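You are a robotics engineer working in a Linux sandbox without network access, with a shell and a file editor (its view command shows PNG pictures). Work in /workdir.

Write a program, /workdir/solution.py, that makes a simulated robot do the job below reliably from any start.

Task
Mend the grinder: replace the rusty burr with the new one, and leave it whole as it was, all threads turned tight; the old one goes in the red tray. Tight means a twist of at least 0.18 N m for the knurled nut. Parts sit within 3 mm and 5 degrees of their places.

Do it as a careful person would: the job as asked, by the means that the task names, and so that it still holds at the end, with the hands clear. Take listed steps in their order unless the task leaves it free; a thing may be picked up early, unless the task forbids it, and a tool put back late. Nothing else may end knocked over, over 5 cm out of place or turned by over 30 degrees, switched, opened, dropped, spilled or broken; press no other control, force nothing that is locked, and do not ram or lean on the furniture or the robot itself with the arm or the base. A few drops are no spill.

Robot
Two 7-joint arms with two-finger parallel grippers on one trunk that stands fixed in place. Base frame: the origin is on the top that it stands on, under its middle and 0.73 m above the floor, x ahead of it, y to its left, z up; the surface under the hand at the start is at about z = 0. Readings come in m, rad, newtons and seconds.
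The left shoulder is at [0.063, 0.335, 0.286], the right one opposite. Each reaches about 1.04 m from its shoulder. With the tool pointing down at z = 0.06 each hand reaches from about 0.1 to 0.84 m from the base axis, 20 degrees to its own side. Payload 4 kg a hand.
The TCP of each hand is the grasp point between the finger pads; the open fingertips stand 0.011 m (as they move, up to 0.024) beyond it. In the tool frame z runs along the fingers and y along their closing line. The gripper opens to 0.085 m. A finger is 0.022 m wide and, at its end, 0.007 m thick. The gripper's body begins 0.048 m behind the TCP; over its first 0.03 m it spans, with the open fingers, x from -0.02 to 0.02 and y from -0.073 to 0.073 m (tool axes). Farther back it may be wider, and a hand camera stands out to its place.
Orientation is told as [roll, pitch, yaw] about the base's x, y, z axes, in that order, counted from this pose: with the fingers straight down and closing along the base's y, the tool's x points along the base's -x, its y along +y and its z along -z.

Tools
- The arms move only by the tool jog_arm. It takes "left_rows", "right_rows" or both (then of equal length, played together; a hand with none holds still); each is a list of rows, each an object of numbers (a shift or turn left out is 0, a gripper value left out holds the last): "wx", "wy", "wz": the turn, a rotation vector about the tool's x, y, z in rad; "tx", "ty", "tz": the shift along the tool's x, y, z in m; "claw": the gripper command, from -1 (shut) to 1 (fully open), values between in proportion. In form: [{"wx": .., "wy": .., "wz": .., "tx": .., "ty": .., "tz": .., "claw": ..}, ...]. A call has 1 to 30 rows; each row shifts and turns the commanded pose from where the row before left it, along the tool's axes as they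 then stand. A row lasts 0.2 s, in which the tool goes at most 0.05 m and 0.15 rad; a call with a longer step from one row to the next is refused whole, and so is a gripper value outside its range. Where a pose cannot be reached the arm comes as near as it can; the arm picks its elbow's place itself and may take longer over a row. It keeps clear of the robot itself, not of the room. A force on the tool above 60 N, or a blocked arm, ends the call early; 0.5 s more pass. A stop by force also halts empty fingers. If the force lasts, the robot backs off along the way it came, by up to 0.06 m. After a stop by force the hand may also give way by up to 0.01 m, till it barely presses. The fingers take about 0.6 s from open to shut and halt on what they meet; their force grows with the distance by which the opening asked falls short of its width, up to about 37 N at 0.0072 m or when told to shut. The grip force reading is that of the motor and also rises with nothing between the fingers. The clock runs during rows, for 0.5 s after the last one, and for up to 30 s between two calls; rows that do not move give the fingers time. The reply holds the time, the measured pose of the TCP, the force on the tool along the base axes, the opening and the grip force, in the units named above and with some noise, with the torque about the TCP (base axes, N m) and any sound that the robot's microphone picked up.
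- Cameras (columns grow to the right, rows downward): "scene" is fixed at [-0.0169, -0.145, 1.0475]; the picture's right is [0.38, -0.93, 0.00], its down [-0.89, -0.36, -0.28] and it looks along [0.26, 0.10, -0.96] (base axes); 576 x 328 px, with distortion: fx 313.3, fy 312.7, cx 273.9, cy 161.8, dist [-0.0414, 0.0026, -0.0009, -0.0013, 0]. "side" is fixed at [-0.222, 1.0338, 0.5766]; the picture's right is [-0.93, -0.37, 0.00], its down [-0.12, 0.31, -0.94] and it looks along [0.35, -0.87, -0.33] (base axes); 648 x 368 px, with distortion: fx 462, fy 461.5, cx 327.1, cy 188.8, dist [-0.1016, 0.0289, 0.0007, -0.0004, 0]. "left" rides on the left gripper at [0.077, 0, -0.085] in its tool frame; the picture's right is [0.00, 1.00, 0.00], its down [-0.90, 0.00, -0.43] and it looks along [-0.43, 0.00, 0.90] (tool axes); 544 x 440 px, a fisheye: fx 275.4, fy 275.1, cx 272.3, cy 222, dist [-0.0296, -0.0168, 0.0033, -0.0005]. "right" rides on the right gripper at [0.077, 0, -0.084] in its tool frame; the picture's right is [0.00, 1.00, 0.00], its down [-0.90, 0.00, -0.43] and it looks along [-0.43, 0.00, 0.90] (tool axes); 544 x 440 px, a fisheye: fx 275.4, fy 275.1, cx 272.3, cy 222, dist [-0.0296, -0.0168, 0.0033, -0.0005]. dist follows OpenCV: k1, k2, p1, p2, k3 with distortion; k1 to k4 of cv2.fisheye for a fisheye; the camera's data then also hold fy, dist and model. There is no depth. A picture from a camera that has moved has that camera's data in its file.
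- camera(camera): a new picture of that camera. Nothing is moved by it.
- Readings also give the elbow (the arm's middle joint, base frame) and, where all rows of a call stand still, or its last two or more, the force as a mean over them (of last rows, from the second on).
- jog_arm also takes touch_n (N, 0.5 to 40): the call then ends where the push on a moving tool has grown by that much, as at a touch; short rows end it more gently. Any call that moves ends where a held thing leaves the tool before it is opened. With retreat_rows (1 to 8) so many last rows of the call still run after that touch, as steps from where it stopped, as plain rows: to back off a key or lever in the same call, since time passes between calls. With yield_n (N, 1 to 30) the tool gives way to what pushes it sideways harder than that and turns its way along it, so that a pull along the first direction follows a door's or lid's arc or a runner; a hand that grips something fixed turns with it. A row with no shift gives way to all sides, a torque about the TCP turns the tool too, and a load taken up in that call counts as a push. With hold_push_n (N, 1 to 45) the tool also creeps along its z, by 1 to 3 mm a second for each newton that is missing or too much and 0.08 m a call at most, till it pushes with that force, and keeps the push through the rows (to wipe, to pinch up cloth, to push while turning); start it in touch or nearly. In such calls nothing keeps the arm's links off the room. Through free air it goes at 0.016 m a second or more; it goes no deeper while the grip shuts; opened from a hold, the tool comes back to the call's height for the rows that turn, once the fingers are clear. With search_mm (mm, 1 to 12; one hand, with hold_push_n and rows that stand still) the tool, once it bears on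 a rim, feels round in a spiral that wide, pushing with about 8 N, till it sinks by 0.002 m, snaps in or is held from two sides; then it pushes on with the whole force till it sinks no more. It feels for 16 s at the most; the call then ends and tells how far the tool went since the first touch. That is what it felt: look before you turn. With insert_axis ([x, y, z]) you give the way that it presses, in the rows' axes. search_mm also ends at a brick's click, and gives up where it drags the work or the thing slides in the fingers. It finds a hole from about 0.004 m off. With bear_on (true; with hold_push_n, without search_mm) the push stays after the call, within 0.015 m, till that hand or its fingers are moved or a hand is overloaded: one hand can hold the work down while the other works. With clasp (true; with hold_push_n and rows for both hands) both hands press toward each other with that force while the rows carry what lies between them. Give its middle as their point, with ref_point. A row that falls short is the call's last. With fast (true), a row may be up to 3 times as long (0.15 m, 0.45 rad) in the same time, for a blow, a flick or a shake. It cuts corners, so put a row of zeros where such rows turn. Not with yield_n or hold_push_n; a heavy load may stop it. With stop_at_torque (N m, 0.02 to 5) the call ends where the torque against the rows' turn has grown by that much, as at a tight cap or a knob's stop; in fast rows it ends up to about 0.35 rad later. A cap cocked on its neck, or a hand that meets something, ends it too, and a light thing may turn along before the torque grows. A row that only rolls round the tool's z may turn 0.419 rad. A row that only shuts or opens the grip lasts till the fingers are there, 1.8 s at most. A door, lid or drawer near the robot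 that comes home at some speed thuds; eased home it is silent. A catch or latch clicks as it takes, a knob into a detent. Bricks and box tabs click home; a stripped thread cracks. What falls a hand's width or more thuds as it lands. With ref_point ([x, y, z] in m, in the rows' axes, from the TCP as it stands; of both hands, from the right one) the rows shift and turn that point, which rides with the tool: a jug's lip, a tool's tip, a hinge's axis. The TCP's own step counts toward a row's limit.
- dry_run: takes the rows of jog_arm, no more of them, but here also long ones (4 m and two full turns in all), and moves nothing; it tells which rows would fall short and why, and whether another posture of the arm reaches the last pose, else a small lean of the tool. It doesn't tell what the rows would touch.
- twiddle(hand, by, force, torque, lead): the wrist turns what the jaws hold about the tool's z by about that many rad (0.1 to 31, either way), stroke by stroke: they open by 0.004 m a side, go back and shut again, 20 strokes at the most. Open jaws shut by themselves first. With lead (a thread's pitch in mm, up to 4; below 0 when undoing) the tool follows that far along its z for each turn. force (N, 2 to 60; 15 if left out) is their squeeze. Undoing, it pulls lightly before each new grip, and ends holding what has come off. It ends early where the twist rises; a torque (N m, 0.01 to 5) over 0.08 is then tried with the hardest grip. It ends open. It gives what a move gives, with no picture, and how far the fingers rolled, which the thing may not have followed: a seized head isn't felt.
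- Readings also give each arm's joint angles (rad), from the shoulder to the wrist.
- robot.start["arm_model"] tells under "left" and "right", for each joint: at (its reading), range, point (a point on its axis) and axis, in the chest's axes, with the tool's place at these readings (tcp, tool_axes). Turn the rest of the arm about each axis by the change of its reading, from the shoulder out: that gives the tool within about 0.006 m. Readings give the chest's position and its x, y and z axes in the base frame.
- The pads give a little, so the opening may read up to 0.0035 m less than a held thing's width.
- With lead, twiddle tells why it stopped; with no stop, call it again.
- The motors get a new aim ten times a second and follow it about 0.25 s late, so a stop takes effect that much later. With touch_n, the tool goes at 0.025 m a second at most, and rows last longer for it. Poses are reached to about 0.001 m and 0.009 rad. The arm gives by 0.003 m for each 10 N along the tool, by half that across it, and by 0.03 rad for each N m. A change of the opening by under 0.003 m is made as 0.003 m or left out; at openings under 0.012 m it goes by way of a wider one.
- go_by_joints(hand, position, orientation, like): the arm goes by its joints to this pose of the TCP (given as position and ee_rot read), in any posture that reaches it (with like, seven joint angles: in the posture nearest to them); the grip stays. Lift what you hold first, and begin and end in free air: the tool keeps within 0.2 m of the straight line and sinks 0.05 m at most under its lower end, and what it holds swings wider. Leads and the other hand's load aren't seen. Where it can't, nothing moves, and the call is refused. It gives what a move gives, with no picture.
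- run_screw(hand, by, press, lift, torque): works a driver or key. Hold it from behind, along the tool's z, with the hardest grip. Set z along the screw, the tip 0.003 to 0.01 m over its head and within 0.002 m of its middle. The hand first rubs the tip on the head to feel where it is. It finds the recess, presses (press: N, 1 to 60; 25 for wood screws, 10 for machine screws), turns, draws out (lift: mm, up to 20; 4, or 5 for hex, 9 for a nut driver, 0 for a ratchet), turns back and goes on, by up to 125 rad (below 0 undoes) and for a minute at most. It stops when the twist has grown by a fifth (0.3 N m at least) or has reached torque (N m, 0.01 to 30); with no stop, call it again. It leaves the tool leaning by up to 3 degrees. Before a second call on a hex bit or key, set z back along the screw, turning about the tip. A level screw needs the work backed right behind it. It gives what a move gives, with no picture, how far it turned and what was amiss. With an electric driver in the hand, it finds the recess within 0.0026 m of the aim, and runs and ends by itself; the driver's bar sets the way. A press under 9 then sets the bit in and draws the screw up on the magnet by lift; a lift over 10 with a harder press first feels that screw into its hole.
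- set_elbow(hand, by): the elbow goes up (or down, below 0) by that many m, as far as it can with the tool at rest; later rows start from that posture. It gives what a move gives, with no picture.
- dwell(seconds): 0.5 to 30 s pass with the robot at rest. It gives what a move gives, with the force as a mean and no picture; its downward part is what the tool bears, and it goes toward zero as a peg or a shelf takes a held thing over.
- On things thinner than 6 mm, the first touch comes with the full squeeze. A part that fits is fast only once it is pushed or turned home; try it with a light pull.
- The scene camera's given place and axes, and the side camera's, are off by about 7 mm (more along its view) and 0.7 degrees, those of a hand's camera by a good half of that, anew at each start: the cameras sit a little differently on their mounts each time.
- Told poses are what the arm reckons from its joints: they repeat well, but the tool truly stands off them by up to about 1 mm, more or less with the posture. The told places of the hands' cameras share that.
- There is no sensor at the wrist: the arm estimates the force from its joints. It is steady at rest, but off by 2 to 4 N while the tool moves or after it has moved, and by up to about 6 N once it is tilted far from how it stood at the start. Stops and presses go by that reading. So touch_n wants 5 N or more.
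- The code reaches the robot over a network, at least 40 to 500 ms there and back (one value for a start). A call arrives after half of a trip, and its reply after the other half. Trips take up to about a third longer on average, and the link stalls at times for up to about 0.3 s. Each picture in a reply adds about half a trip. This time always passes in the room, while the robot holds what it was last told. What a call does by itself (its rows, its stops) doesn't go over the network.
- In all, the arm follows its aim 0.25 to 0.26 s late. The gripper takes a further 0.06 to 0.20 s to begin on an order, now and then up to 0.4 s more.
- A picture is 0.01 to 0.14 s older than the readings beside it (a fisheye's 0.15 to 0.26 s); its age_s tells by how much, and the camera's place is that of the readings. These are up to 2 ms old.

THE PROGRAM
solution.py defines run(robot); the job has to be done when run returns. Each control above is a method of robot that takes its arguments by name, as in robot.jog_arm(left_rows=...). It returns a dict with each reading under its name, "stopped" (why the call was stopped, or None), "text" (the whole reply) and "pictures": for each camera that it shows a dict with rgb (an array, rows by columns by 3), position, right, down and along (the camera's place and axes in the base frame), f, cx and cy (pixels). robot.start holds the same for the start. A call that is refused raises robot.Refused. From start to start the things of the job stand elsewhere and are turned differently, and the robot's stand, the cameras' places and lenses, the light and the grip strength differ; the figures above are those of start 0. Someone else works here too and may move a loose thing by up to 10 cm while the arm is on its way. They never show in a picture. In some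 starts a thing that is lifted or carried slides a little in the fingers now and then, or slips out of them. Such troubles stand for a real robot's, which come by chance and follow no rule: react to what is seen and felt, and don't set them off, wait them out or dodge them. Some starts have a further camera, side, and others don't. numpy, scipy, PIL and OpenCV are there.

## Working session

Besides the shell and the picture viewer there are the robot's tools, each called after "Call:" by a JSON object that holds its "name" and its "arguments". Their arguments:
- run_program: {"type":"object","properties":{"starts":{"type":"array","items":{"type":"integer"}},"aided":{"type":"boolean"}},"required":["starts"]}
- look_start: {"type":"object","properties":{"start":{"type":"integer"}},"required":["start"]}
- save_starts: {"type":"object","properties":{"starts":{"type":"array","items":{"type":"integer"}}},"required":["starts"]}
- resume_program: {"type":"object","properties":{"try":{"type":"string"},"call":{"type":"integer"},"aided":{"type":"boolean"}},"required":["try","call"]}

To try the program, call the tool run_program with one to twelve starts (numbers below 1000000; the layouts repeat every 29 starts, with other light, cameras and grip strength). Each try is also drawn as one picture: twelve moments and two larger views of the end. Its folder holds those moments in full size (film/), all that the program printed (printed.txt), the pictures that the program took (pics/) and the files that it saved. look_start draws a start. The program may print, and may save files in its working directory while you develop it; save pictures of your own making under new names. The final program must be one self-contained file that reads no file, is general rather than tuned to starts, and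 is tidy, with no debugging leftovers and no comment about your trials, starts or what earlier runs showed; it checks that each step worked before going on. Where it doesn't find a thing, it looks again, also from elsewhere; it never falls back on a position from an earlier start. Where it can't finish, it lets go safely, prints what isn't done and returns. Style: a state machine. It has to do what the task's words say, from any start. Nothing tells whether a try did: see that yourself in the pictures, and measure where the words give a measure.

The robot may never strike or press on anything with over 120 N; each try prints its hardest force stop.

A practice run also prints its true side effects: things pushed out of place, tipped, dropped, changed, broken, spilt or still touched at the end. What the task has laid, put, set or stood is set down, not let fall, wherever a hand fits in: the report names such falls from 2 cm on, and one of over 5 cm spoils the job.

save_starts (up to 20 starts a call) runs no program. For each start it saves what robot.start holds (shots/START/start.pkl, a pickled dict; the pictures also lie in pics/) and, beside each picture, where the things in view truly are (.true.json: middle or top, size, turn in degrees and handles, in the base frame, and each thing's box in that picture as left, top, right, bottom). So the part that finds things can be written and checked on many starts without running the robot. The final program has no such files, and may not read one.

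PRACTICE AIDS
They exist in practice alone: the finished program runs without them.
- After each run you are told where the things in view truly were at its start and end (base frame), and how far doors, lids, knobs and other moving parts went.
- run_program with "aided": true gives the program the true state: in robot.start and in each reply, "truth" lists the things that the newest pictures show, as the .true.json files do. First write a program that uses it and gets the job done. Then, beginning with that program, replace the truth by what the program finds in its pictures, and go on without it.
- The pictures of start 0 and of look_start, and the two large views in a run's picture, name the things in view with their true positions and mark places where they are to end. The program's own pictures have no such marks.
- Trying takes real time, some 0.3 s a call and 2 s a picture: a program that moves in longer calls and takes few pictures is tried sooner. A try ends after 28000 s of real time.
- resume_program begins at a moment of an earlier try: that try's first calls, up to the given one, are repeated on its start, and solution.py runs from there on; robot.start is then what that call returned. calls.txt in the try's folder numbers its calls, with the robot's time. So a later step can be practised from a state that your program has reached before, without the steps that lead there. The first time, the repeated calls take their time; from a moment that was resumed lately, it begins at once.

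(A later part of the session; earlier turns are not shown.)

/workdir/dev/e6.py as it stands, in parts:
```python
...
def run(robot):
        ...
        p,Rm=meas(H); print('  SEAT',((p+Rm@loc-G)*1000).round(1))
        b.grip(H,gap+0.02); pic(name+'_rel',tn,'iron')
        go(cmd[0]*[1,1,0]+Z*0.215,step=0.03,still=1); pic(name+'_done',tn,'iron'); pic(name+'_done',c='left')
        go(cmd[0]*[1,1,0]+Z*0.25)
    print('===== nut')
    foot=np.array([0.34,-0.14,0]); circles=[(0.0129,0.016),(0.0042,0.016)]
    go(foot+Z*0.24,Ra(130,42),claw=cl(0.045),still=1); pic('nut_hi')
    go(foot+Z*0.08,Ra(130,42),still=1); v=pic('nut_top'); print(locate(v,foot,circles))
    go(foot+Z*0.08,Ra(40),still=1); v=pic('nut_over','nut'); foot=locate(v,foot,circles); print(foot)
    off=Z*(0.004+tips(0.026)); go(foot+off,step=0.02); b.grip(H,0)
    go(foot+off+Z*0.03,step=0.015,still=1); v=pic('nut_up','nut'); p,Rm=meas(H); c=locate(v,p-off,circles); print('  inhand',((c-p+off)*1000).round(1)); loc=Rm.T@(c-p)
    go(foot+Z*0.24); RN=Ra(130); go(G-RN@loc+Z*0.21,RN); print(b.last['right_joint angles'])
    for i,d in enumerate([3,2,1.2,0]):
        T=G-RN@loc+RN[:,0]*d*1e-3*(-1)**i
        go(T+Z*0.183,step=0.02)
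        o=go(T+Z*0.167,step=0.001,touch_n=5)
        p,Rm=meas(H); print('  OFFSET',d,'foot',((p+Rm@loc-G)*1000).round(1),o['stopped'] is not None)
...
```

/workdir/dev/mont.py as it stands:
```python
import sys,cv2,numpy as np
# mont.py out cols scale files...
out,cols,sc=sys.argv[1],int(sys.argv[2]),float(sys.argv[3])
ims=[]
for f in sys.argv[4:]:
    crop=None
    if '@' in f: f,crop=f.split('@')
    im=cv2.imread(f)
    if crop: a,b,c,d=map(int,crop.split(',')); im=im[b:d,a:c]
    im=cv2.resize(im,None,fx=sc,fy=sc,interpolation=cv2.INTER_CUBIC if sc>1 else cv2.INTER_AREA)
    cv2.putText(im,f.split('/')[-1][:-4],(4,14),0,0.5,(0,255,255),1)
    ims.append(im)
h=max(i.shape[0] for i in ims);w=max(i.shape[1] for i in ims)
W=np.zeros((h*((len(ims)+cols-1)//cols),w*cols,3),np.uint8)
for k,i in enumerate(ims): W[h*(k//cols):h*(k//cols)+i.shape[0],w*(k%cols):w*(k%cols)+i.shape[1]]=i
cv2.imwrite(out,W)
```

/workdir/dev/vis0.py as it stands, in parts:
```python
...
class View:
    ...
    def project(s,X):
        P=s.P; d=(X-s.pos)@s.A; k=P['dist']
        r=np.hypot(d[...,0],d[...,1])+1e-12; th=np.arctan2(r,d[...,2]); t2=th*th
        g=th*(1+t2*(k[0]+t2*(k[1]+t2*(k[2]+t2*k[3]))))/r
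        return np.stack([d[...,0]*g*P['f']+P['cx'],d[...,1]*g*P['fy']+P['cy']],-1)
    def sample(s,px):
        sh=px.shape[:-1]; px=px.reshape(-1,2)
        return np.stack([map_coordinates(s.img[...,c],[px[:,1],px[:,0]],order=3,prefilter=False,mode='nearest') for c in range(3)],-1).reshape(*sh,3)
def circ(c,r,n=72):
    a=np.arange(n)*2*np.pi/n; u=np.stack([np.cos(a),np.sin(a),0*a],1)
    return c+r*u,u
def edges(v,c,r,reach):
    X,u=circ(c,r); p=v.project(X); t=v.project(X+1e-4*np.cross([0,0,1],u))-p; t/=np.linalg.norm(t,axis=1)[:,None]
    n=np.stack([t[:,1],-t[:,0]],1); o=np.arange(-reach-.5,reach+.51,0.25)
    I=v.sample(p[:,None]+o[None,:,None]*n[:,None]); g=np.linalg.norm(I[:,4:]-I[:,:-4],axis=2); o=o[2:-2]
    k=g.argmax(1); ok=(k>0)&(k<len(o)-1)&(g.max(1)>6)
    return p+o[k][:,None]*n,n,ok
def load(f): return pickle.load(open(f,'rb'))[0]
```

```bash
cd /workdir/runs/008_start2; grep  "^      go\|=====" printed.txt | cut -c10-130 | head -48; C=@152,100,392,380; python3 ../../dev/mont.py /tmp/m.png 5 1.6 r_burr_over.png$C r_burr_up.png$C r_burr_above.png$C r_burr_done.png$C r_ring_up.png$C r_ring_done.png$C r_hopper_over.png$C r_hopper_up.png$C r_hopper_above.png$C r_hopper_done.png$C r_lid_hi.png$C r_crank_over.png$C r_nut_hi.png$C r_nut_top.png$C r_nut_up.png$C
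```

```text
[0.2  0.   0.26] err [0.4 0.7 0.1] [-0.07 -0.23  0.03] F [0.3, 0.6, -1.6] 
r
[0.2012 0.2403 0.24  ] err [1.3 0.6 0.6] [0.06 0.16 0.03] F [-0.5, 0.5, -0.7] 
[0.2012 0.2403 0.1016] err [ 0.9 -0.3 -0.2] [ 0.04  0.12 -0.06] F [-0.9, 0.2, 0.0] 
[0.2015 0.2397 0.0516] err [ 1.4  0.2 -0.1] [-0.05  0.2   0.09] F [-0.8, -0.1, -0.3] 
[0.2015 0.2397 0.0816] err [0.8 0.3 0.6] [-0.05  0.2   0.09] F [-0.6, -0.4, -2.3] 
[0.2015 0.2397 0.2576] err [ 0.7 -0.3  0.9] [-0.08  0.12  0.01] F [-0.9, -0.1, -2.5] 
[ 0.2185 -0.0126  0.2576] err [-0.  -0.3  1.2] [ 0.08  0.09 -0.24] F [-0.4, 1.0, -2.3] 
[ 0.2185 -0.0126  0.2326] err [ 0.4 -0.1  0.4] [ 0.08  0.09 -0.24] F [-1.0, -1.0, -2.4] 
[ 0.2172 -0.0099  0.2306] err [ 0.7 -0.2  0.6] [ 0.01  0.2  -0.24] F [-1.5, -0.9, -2.2] 
[ 0.2172 -0.0099  0.2146] err [0.8 0.3 0. ] [ 0.03  0.17 -0.22] F [-2.3, -1.4, -2.3] STOP
[ 0.2172 -0.0099  0.2306] err [0.3 0.3 0.6] [ 0.06  0.13 -0.26] F [-1.6, -1.0, -2.8] 
[ 0.2197 -0.0143  0.2306] err [0.5 0.2 0.2] [ 0.08  0.2  -0.27] F [-1.8, -0.3, -1.9] 
[ 0.2197 -0.0143  0.2146] err [0.4 0.3 0. ] [ 0.01  0.2  -0.12] F [-1.0, -0.6, 0.9] STOP
[ 0.2197 -0.0143  0.2306] err [ 0.5  0.3 -0. ] [ 0.01  0.2  -0.12] F [-2.1, -0.1, -2.5] 
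[ 0.2181 -0.0115  0.2306] err [-0.1 -0.  -0.4] [ 0.01  0.2  -0.12] F [-1.4, -0.9, -1.5] 
[ 0.2181 -0.0115  0.2146] err [ 0.3  0.8 -0.1] [ 0.01  0.2  -0.12] F [-0.1, -1.0, 0.1] 
[ 0.2181 -0.0115  0.2306] err [0.  0.5 0.1] [ 0.01  0.2  -0.12] F [-1.4, -1.4, -3.5] 
[ 0.2187 -0.0125  0.2306] err [ 0.4  1.  -0. ] [ 0.01  0.2  -0.12] F [-1.4, -1.0, -2.5] 
[ 0.2187 -0.0125  0.2146] err [0.2 0.8 0.8] [ 0.01  0.2  -0.12] F [-0.1, 0.1, -0.3] 
[ 0.2187 -0.0125  0.1216] err [-0.1  0.8  0.1] [ 0.13  0.22 -0.22] F [-0.8, -0.6, -1.4] 
[ 0.2187 -0.0125  0.1136] err [0.  0.7 0. ] [ 0.15  0.19 -0.26] F [-0.3, -0.3, -0.9] STOP
[ 0.2187 -0.0125  0.215 ] err [-0.6  0.8 -0.6] [ 0.06  0.13 -0.26] F [0.3, -1.0, -2.6] 
[ 0.2187 -0.0125  0.25  ] err [-0.5  1.3  0. ] [-0.   -0.   -0.28] F [-2.0, 0.2, -0.4] 
g
[0.341  0.0706 0.24  ] err [0.6 1.3 0.2] [-0.   -0.09 -0.15] F [-1.9, 0.8, -1.4] 
[0.341  0.0706 0.0826] err [-0.6  0.6 -0.5] [ 0.11 -0.04 -0.16] F [-1.4, 1.4, -0.4] 
[0.3415 0.0705 0.0326] err [ 0.1  1.1 -0. ] [ 0.17 -0.09 -0.15] F [-1.4, 0.1, 0.5] 
[0.3415 0.0705 0.0626] err [-0.   1.1 -0.2] [ 0.11 -0.   -0.13] F [1.1, -0.1, -3.2] 
[0.3415 0.0705 0.2426] err [-0.2  0.6  0.5] [ 0.11 -0.   -0.13] F [-1.4, -0.4, -2.4] 
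[ 0.2176 -0.0104  0.2426] err [-0.1  0.5  0.4] [-0.29  0.03 -0.35] F [1.5, 1.6, -2.0] 
[ 0.2176 -0.0104  0.2176] err [-0.2  0.9  0.3] [-0.11 -0.16 -0.18] F [-1.1, 0.2, -2.6] 
[ 0.2163 -0.0076  0.1146] err [-0.3  0.7  0.3] [-0.04  0.07 -0.14] F [-0.9, -0.5, -0.8] 
[ 0.2163 -0.0076  0.0986] err [0.3 0.5 0. ] [-0.34  0.   -0.06] F [-1.3, 0.7, 0.4] STOP
[ 0.2163 -0.0076  0.1146] err [0.7 1.7 0.2] [-0.34  0.   -0.06] F [-1.5, 0.7, -1.3] 
[ 0.2188 -0.0119  0.1146] err [0.1 1.2 0.6] [-0.34  0.   -0.06] F [-2.9, 1.2, -0.9] 
[ 0.2188 -0.0119  0.0986] err [-0.6  1.7  0. ] [ 0.06  0.13 -0.14] F [-1.7, 2.2, -0.2] STOP
[ 0.2188 -0.0119  0.1146] err [-0.1  0.6  0.2] [-0.16  0.05 -0.1 ] F [-1.5, 1.3, -1.1] 
[ 0.2172 -0.0092  0.1146] err [-0.3  1.4  0.5] [-0.16  0.05 -0.1 ] F [0.3, 0.4, -2.2] 
[ 0.2172 -0.0092  0.0986] err [0.1 1.4 0. ] [-0.16  0.05 -0.1 ] F [-0.1, -0.9, 0.6] STOP
[ 0.2172 -0.0092  0.1146] err [0.4 1.9 0.1] [-0.16  0.05 -0.1 ] F [-0.8, -0.2, -4.2] 
[ 0.2178 -0.0102  0.1146] err [-0.3  1.6 -0.1] [-0.09  0.15 -0.06] F [-1.1, 1.0, -2.9] 
[ 0.2178 -0.0102  0.0986] err [-0.4  1.9  0. ] [-0.09  0.15 -0.06] F [-0.3, -0.2, -0.9] STOP
[ 0.2178 -0.0102  0.215 ] err [-1.   1.7 -0.2] [-0.14  0.02 -0.14] F [-1.8, -0.6, -2.6] 
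[ 0.2178 -0.0102  0.25  ] err [-0.1  1.9  0. ] [-0.19 -0.01 -0.14] F [-0.6, -0.1, -3.1] 
per
[ 0.3409 -0.0451  0.24  ] err [0.  1.7 0.2] [0.17 0.2  0.1 ] F [-1.9, 1.1, -1.5] 
[ 0.3409 -0.0451  0.0976] err [-1.   2.3 -0.5] [0.18 0.16 0.06] F [-0.5, 1.4, -1.5] 
```

View /tmp/m.png

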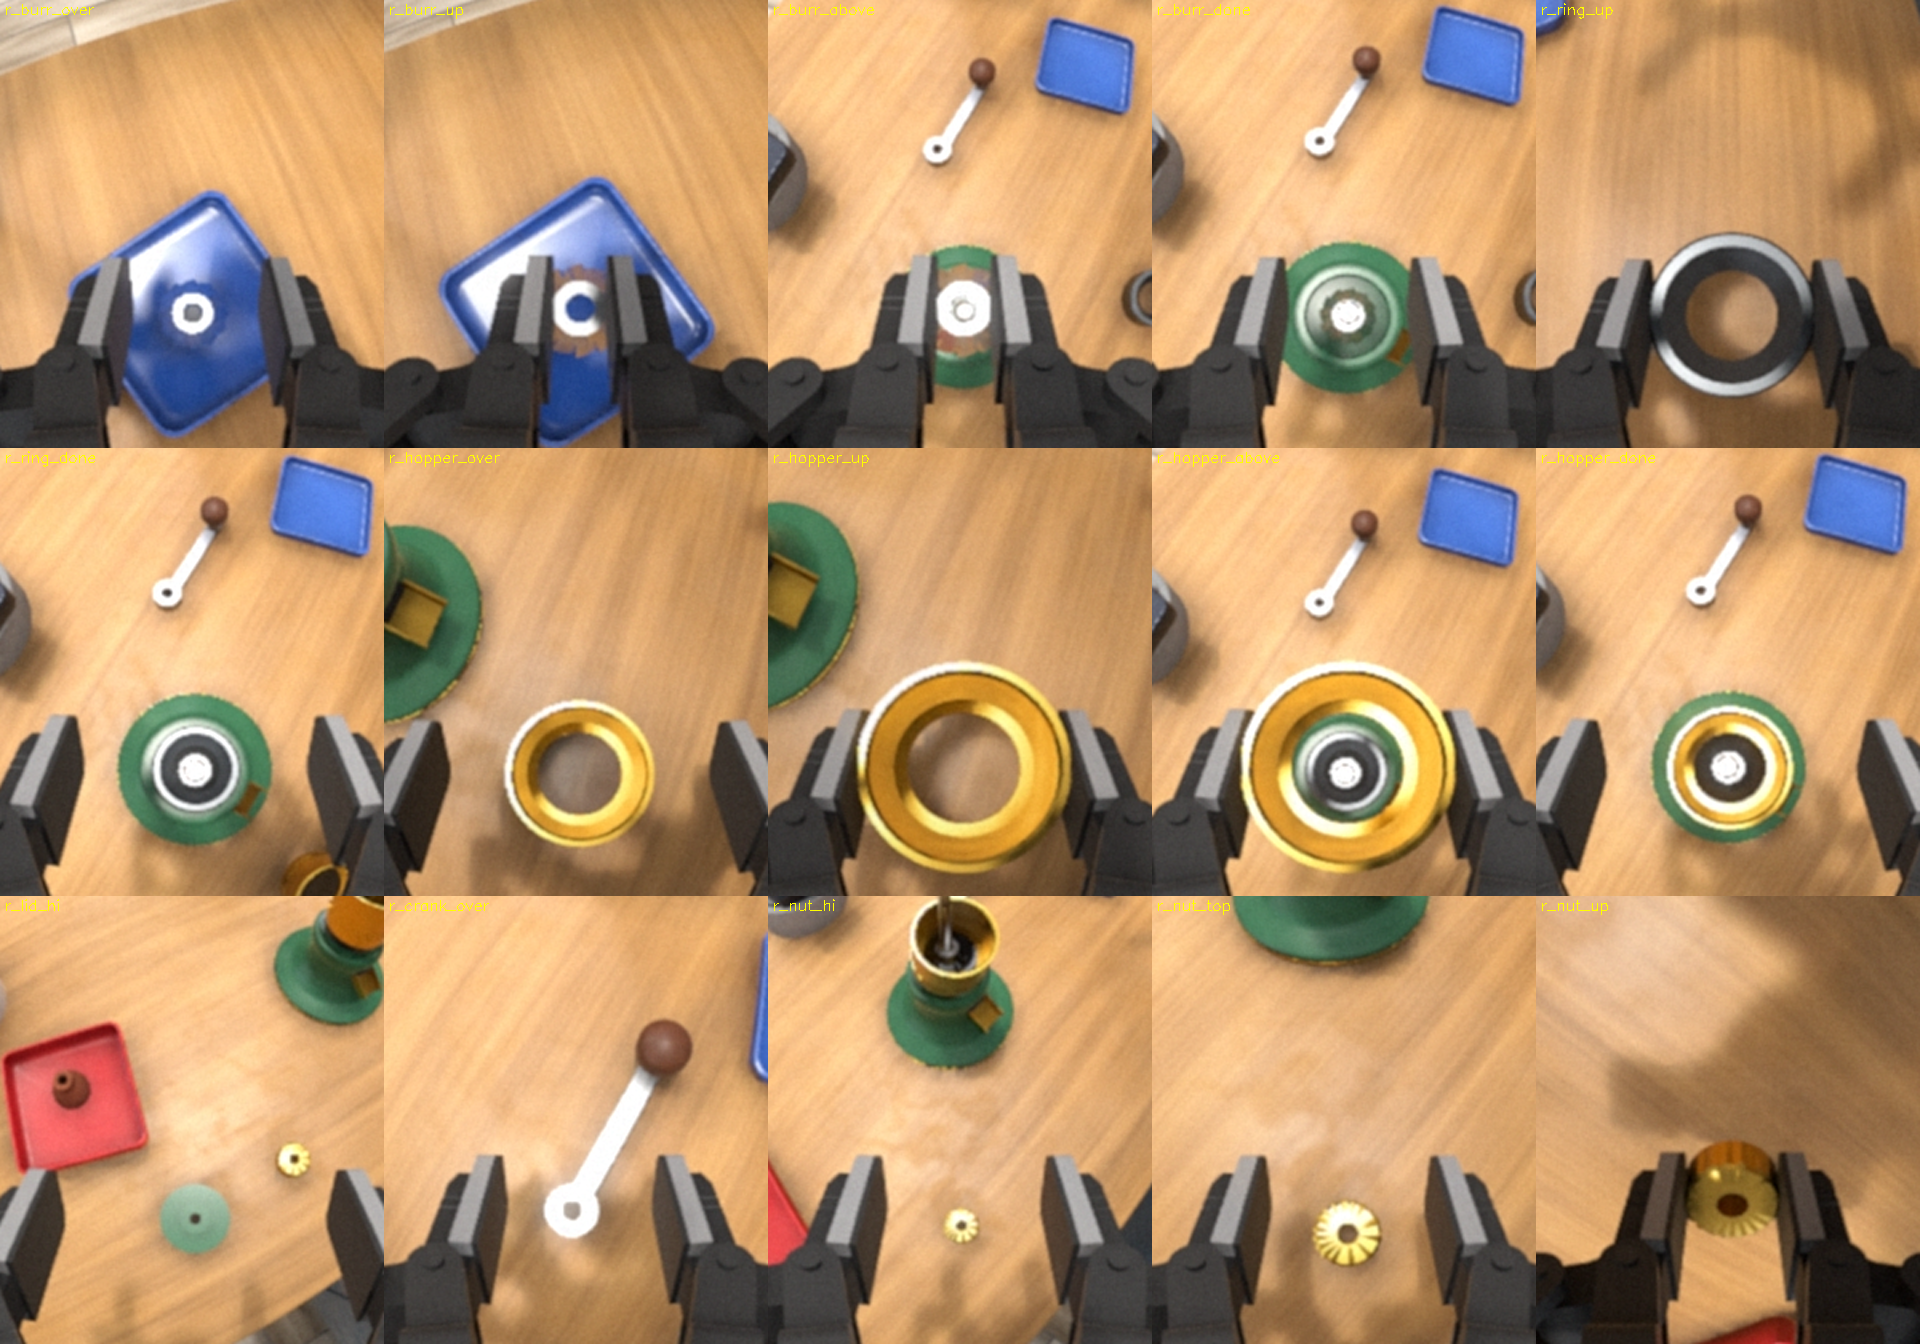

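```bash
cd /workdir; cat > /tmp/prof.py <<'E'
import sys; sys.path.insert(0,'/workdir/dev')
from vis0 import *
corr=np.load('/tmp/corr2.npy'); Z=np.array([0,0,1.])
def locate(v,c,circles,reaches=(6,4,2.5,2)):
    c=np.array(c,float)
    for reach in reaches:
        obs=[(r,h,*edges(v,c+Z*h,r,reach)) for r,h in circles if r/0.12*275>reach*1.3]
        f=lambda x: np.concatenate([(((v.project(circ(np.r_[x,c[2]+h],r)[0])-q)*n).sum(1))[ok] for r,h,q,n,ok in obs])
        c[:2]=least_squares(f,c[:2],loss='cauchy',f_scale=max(.5,reach/3),x_scale=1e-3).x
    return c
def prof(f,c,circles,h,rmax):
    v=View(load('/workdir/runs/'+f+'.pkl'),corr); c=locate(v,c,circles)
    rs=np.arange(0.001,rmax,0.0001); I=np.array([v.sample(v.project(circ(c+Z*h,r)[0])) for r in rs])
    g=np.median(np.linalg.norm(I[2:]-I[:-2],axis=2),1); rs=rs[1:-1]
    pk=[i for i in range(2,len(g)-2) if g[i]==g[max(0,i-4):i+5].max() and g[i]>1.0]
    print(f,c.round(4),'depth',round(v.pos[2]-c[2]-h,4),[(round(rs[i]*1e3,1),round(float(g[i]),1)) for i in pk])
np.set_printoptions(legacy='1.25')
A='007_start2/r_';B='008_start2/r_';G=[0.2154,-0.0056]
prof(B+'burr_over',[0.2043,0.2474,0.004],[(0.0075,0.03),(0.0043,0.03)],0.03,0.022)
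prof(B+'burr_grip',[0.2048,0.2474,0.004],[(0.0075,0.03),(0.0043,0.03)],0.03,0.022)
prof(A+'burr_left',[0.198,-0.266,0.004],[(0.0075,0.03),(0.0043,0.03)],0.03,0.022)
prof(A+'burr_down',[0.198,-0.266,0.004],[(0.0075,0.03),(0.0043,0.03)],0.03,0.022)
for n in['ring_over','ring_grip']: prof(B+n,[0.3415,0.0769,0],[(0.0222,0.024),(0.0185,0.024)],0.024,0.03)
for n in['hopper_over','hopper_grip']: prof(B+n,[0.3388,-0.0412,0],[(0.026,0.05),(0.0235,0.05)],0.05,0.03)
prof(B+'lid_hi',[0.3396,-0.229,0],[(0.026,0.0155)],0.0155,0.03)
prof(A+'lid_left',[0.3396,-0.229,0],[(0.026,0.0155)],0.0155,0.03)
prof(A+'lid_left',[0.3396,-0.229,0],[(0.026,0.0155)],0.019,0.03)
prof(B+'crank_over',[0.1303,0.0999,0],[(0.0103,0.014),(0.0043,0.014)],0.014,0.02)
prof(A+'grinder crank_left',[0.1303,0.0999,0],[(0.0103,0.014),(0.0043,0.014)],0.014,0.02)
prof(B+'nut_top',[0.34,-0.14,0],[(0.0129,0.016),(0.0043,0.016)],0.016,0.02)
prof(B+'nut_over',[0.34,-0.14,0],[(0.0129,0.016),(0.0043,0.016)],0.016,0.02)
prof(A+'top0',G+[0.164],[(0.0129,0.016),(0.0043,0.016)],0.016,0.03)
for n in ['bare','bare1']: prof(A+n,G+[0],[(0.055,0.0095),(0.0249,0.071)],0.072,0.06); prof(A+n,G+[0],[(0.055,0.0095),(0.0249,0.071)],0.177,0.006)
prof(A+'burr0',G+[0],[(0.055,0.0095),(0.0249,0.071)],0.076,0.03)
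prof(B+'burr_done',G+[0],[(0.055,0.0095),(0.0249,0.071)],0.076,0.03)
prof(B+'burr_done',G+[0],[(0.055,0.0095),(0.0249,0.071)],0.1,0.012)
E
python3 /tmp/prof.py; cd runs/007_start2;  python3 ../../dev/mont.py /tmp/m.png 4 3.5 l_crank2.png@235,40,375,150 l_lid2.png@200,20,340,130 l_burr2.png@200,20,340,130 l_bare.png@200,90,340,200 l_hop2.png@200,90,340,200 ../008_start2/l_nut_try1.png@200,20,340,130 ../008_start2/l_burr_done.png@200,90,340,200 ../008_start2/l_hopper_done.png@200,70,340,180
```

```text
008_start2/r_burr_over [0.2043 0.2474 0.004 ] depth 0.1766 [(1.7, 2.7), (4.1, 24.2), (8.4, 25.9), (13.4, 2.7)]
008_start2/r_burr_grip [0.2056 0.2467 0.004 ] depth 0.1271 [(2.4, 5.8), (4.0, 45.0), (8.1, 36.8), (12.1, 4.6), (13.8, 2.9), (15.2, 1.2), (17.6, 2.6), (18.1, 2.7), (19.0, 2.8), (20.2, 2.4), (21.3, 1.6)]
007_start2/r_burr_left [ 0.1988 -0.2668  0.004 ] depth 0.1656 [(4.3, 12.0), (8.0, 6.3), (11.7, 1.4), (13.8, 17.6)]
007_start2/r_burr_down [ 0.1989 -0.2666  0.004 ] depth 0.1266 [(4.2, 8.7), (7.7, 2.9), (9.2, 1.4), (10.6, 1.9), (13.5, 3.7), (15.0, 1.1), (17.4, 2.5), (18.2, 2.2), (18.9, 1.8)]
008_start2/r_ring_over [0.3416 0.0769 0.    ] depth 0.1677 [(6.3, 1.4), (7.7, 1.6), (9.0, 1.5), (12.4, 8.4), (18.6, 29.9), (21.9, 20.1), (28.2, 1.0)]
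008_start2/r_ring_grip [0.3418 0.0764 0.    ] depth 0.1179 [(8.8, 3.3), (10.2, 3.7), (12.1, 9.4), (18.6, 33.6), (21.8, 26.1), (23.0, 10.5), (26.9, 1.3)]
008_start2/r_hopper_over [ 0.3387 -0.041   0.    ] depth 0.1565 [(9.8, 1.9), (15.1, 19.7), (18.3, 9.7), (24.0, 19.2), (25.2, 9.5), (26.2, 14.2)]
008_start2/r_hopper_grip [ 0.3384 -0.0405  0.    ] depth 0.1068 [(1.3, 1.3), (3.5, 1.0), (7.6, 1.6), (8.6, 1.8), (9.9, 2.6), (13.8, 21.1), (16.8, 13.0), (19.5, 1.3), (20.8, 1.2), (23.9, 29.8), (26.1, 20.5), (29.3, 1.1)]
008_start2/r_lid_hi [ 0.341  -0.2294  0.    ] depth 0.3341 [(3.7, 8.9), (26.4, 2.9)]
007_start2/r_lid_left [ 0.3398 -0.229   0.    ] depth 0.131 [(2.5, 6.2), (5.2, 1.0), (10.0, 1.2), (10.8, 1.9), (12.9, 1.1), (26.1, 7.9)]
007_start2/r_lid_left [ 0.3398 -0.229   0.    ] depth 0.1275 [(3.8, 10.8), (10.7, 2.8), (24.5, 4.6), (26.4, 3.2), (28.4, 1.3), (29.1, 1.3)]
008_start2/r_crank_over [0.1308 0.0982 0.    ] depth 0.1818 [(3.0, 15.8), (10.6, 13.4), (15.1, 1.0)]
007_start2/r_grinder crank_left [0.1306 0.0987 0.    ] depth 0.1315 [(4.1, 18.2), (10.8, 7.8), (14.9, 1.1), (16.0, 1.3), (17.0, 1.1), (18.2, 1.2), (19.0, 1.1)]
008_start2/r_nut_top [ 0.3415 -0.1412  0.    ] depth 0.1728 [(1.4, 2.3), (3.9, 24.2), (8.2, 2.5), (9.0, 3.1), (12.0, 12.6)]
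008_start2/r_nut_over [ 0.3402 -0.1404  0.    ] depth 0.1438 [(3.9, 16.2), (9.4, 1.6), (12.6, 5.1)]
007_start2/r_top0 [ 0.2155 -0.0063  0.164 ] depth 0.1295 [(2.9, 26.7), (4.1, 25.6), (6.6, 5.0), (7.7, 3.6), (8.4, 3.4), (9.4, 3.1), (11.8, 15.6), (13.1, 10.8), (17.5, 1.1), (20.7, 8.3), (25.6, 2.7), (27.9, 1.8)]
007_start2/r_bare [ 0.2153 -0.0059  0.    ] depth 0.2379 [(3.7, 7.5), (5.3, 3.4), (6.9, 2.4), (9.1, 1.9), (10.5, 1.6), (13.5, 1.1), (15.4, 1.3), (17.8, 1.5), (18.3, 1.5), (22.3, 3.3), (24.7, 9.9), (28.6, 8.5), (33.1, 1.0), (40.7, 1.5), (43.7, 4.4)]
007_start2/r_bare [ 0.2153 -0.0059  0.    ] depth 0.1329 [(2.7, 15.2), (4.9, 3.0)]
007_start2/r_bare1 [ 0.2155 -0.0056  0.    ] depth 0.1579 [(5.0, 2.4), (5.6, 2.5), (6.9, 1.9), (9.8, 1.2), (11.2, 1.2), (12.3, 1.4), (12.9, 1.5), (14.3, 2.0), (15.3, 3.2), (16.7, 2.9), (18.2, 2.5), (19.6, 2.6), (22.9, 8.2), (24.6, 12.4), (28.5, 7.6), (31.3, 1.7), (38.4, 2.9), (39.6, 5.1), (41.2, 2.1), (43.7, 1.2)]
007_start2/r_bare1 [ 0.2155 -0.0056  0.    ] depth 0.0529 [(2.8, 21.2), (3.5, 24.7)]
007_start2/r_burr0 [ 0.215  -0.0056  0.    ] depth 0.2331 [(3.1, 9.2), (8.4, 4.8), (12.9, 1.4), (16.2, 6.6), (21.7, 4.3), (24.4, 11.4), (28.3, 8.6)]
008_start2/r_burr_done [ 0.215  -0.0054  0.    ] depth 0.2479 [(4.9, 1.4), (5.9, 1.1), (9.3, 18.9), (15.7, 5.7), (21.5, 3.6), (24.2, 10.4), (28.5, 8.6)]
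008_start2/r_burr_done [ 0.215  -0.0054  0.    ] depth 0.2239 [(4.9, 2.1), (5.6, 2.0), (8.6, 21.1)]
```

View /tmp/m.png

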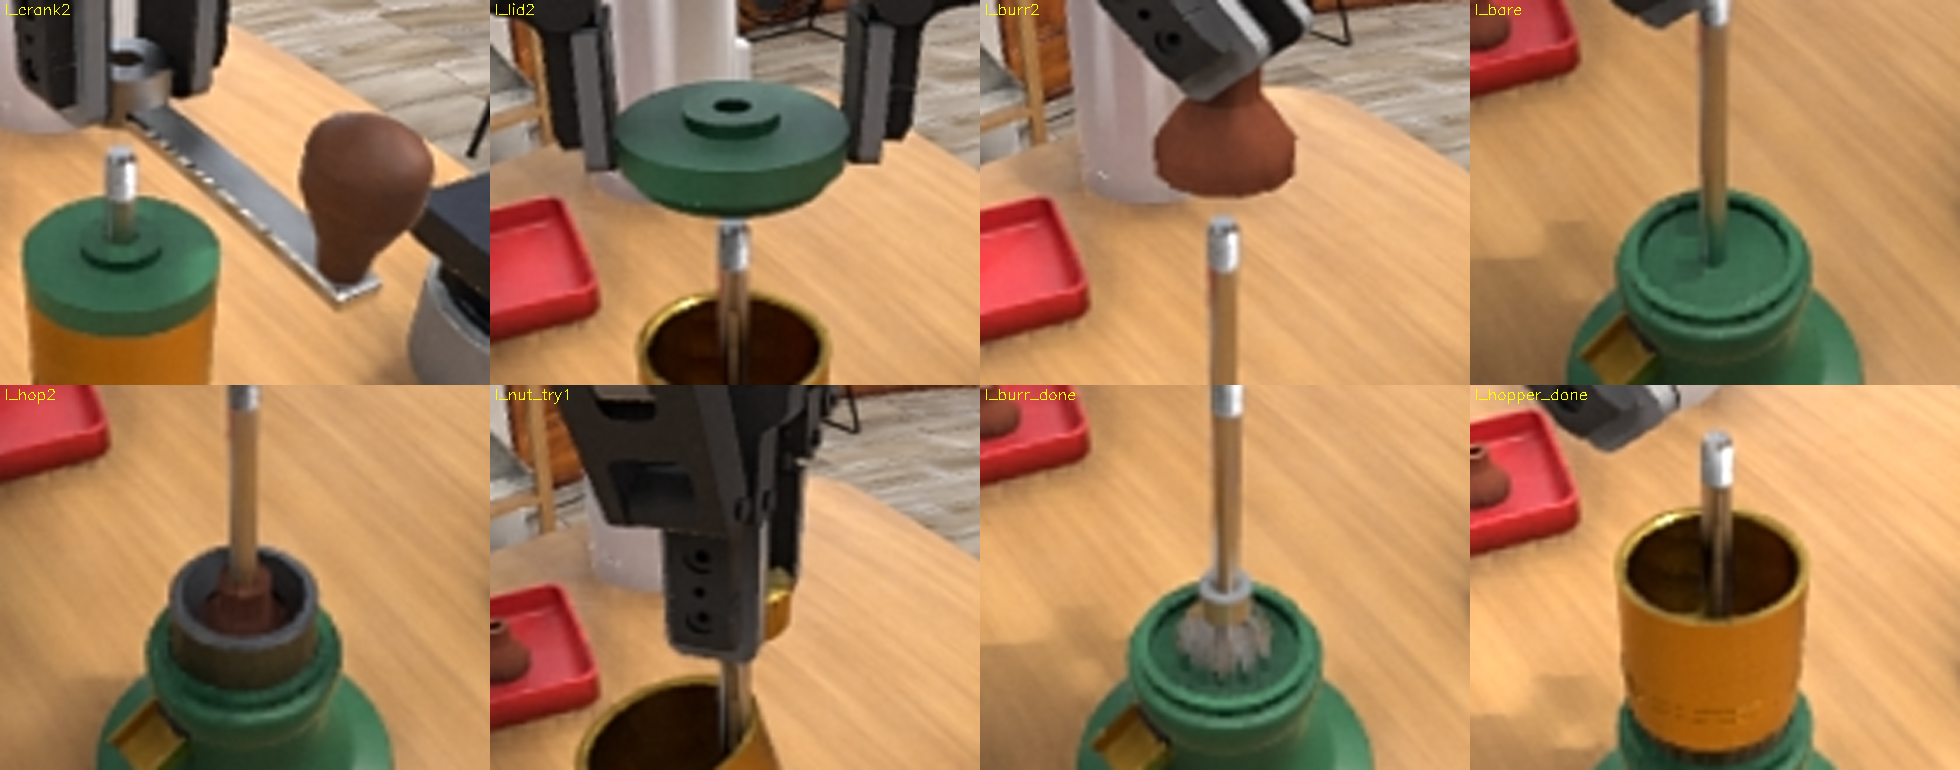

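```bash
cd /workdir; ls; ls dev runs; cat dev/base.py; cat dev/vis0.py
```

```text
dev
pics
runs
shots
solution.py
start0
summ.py
dev:
base.py
e1.py
e2.py
e3.py
e4.py
e5.py
e6.py
geo.py
mont.py
vis0.py

runs:
003_start0
004_start0
005_start0
006_start0
007_start2
008_start2
import numpy as np, cv2, json, pickle
from scipy.spatial.transform import Rotation as Rot
R0=np.diag([-1.,1,-1])
def rpy2R(r): return Rot.from_euler('xyz',r).as_matrix()@R0
def R2rpy(R): return Rot.from_matrix(R@R0).as_euler('xyz')
def Rd(yaw=0,pitch=0,roll=0): return rpy2R(np.radians([roll,pitch,yaw]))
class Bot:
    def __init__(s,robot):
        s.r=robot; s.last=robot.start; s.n=0
    def pose(s,h): return np.array(s.last[h+'_position']),rpy2R(s.last[h+'_ee_rot'])
    def call(s,name,**k):
        o=getattr(s.r,name)(**k)
        if 'left_position' in o: s.last=o
        return o
    def show(s,h,tag=''):
        o=s.last
        print(tag,'t',o['time_s'],h,o[h+'_position'],np.degrees(o[h+'_ee_rot']).round(1),'F',o[h+'_contact_force'],'T',o[h+'_ft_torque'],'gap',o[h+'_finger_gap'],o[h+'_finger_force'],'stop',o['stopped'])
    def rows(s,h,p,R,step=0.04,turn=0.14,claw=None,n=None):
        p0,Ra=s.pose(h)
        R=Ra if R is None else R
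        rv=Rot.from_matrix(Ra.T@R).as_rotvec(); d=np.array(p)-p0
        n=n or max(1,int(np.ceil(max(np.linalg.norm(d)/step,np.linalg.norm(rv)/turn))))
        out=[];Rc=Ra
        for i in range(n):
            t=Rc.T@d/n; w=rv/n
            row=dict(tx=t[0],ty=t[1],tz=t[2],wx=w[0],wy=w[1],wz=w[2])
            if claw is not None: row['claw']=claw
            out.append({k:float(v) for k,v in row.items()})
            Rc=Rc@Rot.from_rotvec(w).as_matrix()
        return out
    def move(s,h,p,R=None,step=0.04,turn=0.14,claw=None,still=0,**k):
        rows=s.rows(h,p,R,step,turn,claw)+[{}]*still
        for i in range(0,len(rows),30):
            o=s.call('jog_arm',**{h+'_rows':rows[i:i+30]},**k)
            if o['stopped']: break
        return o
    def grip(s,h,gap):
        return s.call('jog_arm',**{h+'_rows':[{'claw':float(np.clip(gap/0.0425-1,-1,1))}]})
    def pic(s,c,name=None):
        o=s.r.camera(camera=c)
        P=o['pictures'][c]
        if name:
            cv2.imwrite(name+'.png',P['rgb'][...,::-1])
            pickle.dump((P,{k:v for k,v in s.last.items() if k!='pictures'}),open(name+'.pkl','wb'))
        return P
def Ra(az,tilt=0):
    a,t=np.radians([az,tilt])
    z=np.array([np.sin(t)*np.cos(a),np.sin(t)*np.sin(a),-np.cos(t)]); x=np.array([np.cos(t)*np.cos(a),np.cos(t)*np.sin(a),np.sin(t)])
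    return np.stack([x,np.cross(z,x),z],1)
def tips(gap): return 0.011+np.sqrt(0.0571**2-(gap/2-0.005)**2)-0.0435
def cl(gap): return float(np.clip(gap/0.0425-1,-1,1))
def truth(o,*names):
    for t in o.get('truth',[]):
        if any(n in t['name'] for n in names): print('    T',t['name'],t.get('centre'),t.get('yaw'),t.get('tilt'),t.get('foot_top_z'))
def brief(o):
    print('   |'+'\n   |'.join(l for l in o['text'].split('\n') if not l.startswith(('left_','right_','chest','time_s'))))
import numpy as np, cv2, pickle
from scipy.spatial.transform import Rotation as Rot
from scipy.optimize import least_squares
from scipy.ndimage import map_coordinates
R0=np.diag([-1.,1,-1])
class View:
    def __init__(s,P,corr=np.zeros(6)):
        s.P=P; s.img=cv2.GaussianBlur(P['rgb'].astype(np.float32),(0,0),0.6); s.set(corr)
    def set(s,c):
        P=s.P; A=np.stack([P['right'],P['down'],P['along']],1)
        s.pos=P['position']+A@c[:3]; s.A=A@Rot.from_rotvec(c[3:]).as_matrix()
    def project(s,X):
        P=s.P; d=(X-s.pos)@s.A; k=P['dist']
        r=np.hypot(d[...,0],d[...,1])+1e-12; th=np.arctan2(r,d[...,2]); t2=th*th
        g=th*(1+t2*(k[0]+t2*(k[1]+t2*(k[2]+t2*k[3]))))/r
        return np.stack([d[...,0]*g*P['f']+P['cx'],d[...,1]*g*P['fy']+P['cy']],-1)
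    def sample(s,px):
        sh=px.shape[:-1]; px=px.reshape(-1,2)
        return np.stack([map_coordinates(s.img[...,c],[px[:,1],px[:,0]],order=3,prefilter=False,mode='nearest') for c in range(3)],-1).reshape(*sh,3)
def circ(c,r,n=72):
    a=np.arange(n)*2*np.pi/n; u=np.stack([np.cos(a),np.sin(a),0*a],1)
    return c+r*u,u
def edges(v,c,r,reach):
    X,u=circ(c,r); p=v.project(X); t=v.project(X+1e-4*np.cross([0,0,1],u))-p; t/=np.linalg.norm(t,axis=1)[:,None]
    n=np.stack([t[:,1],-t[:,0]],1); o=np.arange(-reach-.5,reach+.51,0.25)
    I=v.sample(p[:,None]+o[None,:,None]*n[:,None]); g=np.linalg.norm(I[:,4:]-I[:,:-4],axis=2); o=o[2:-2]
    k=g.argmax(1); ok=(k>0)&(k<len(o)-1)&(g.max(1)>6)
    return p+o[k][:,None]*n,n,ok
def load(f): return pickle.load(open(f,'rb'))[0]
```

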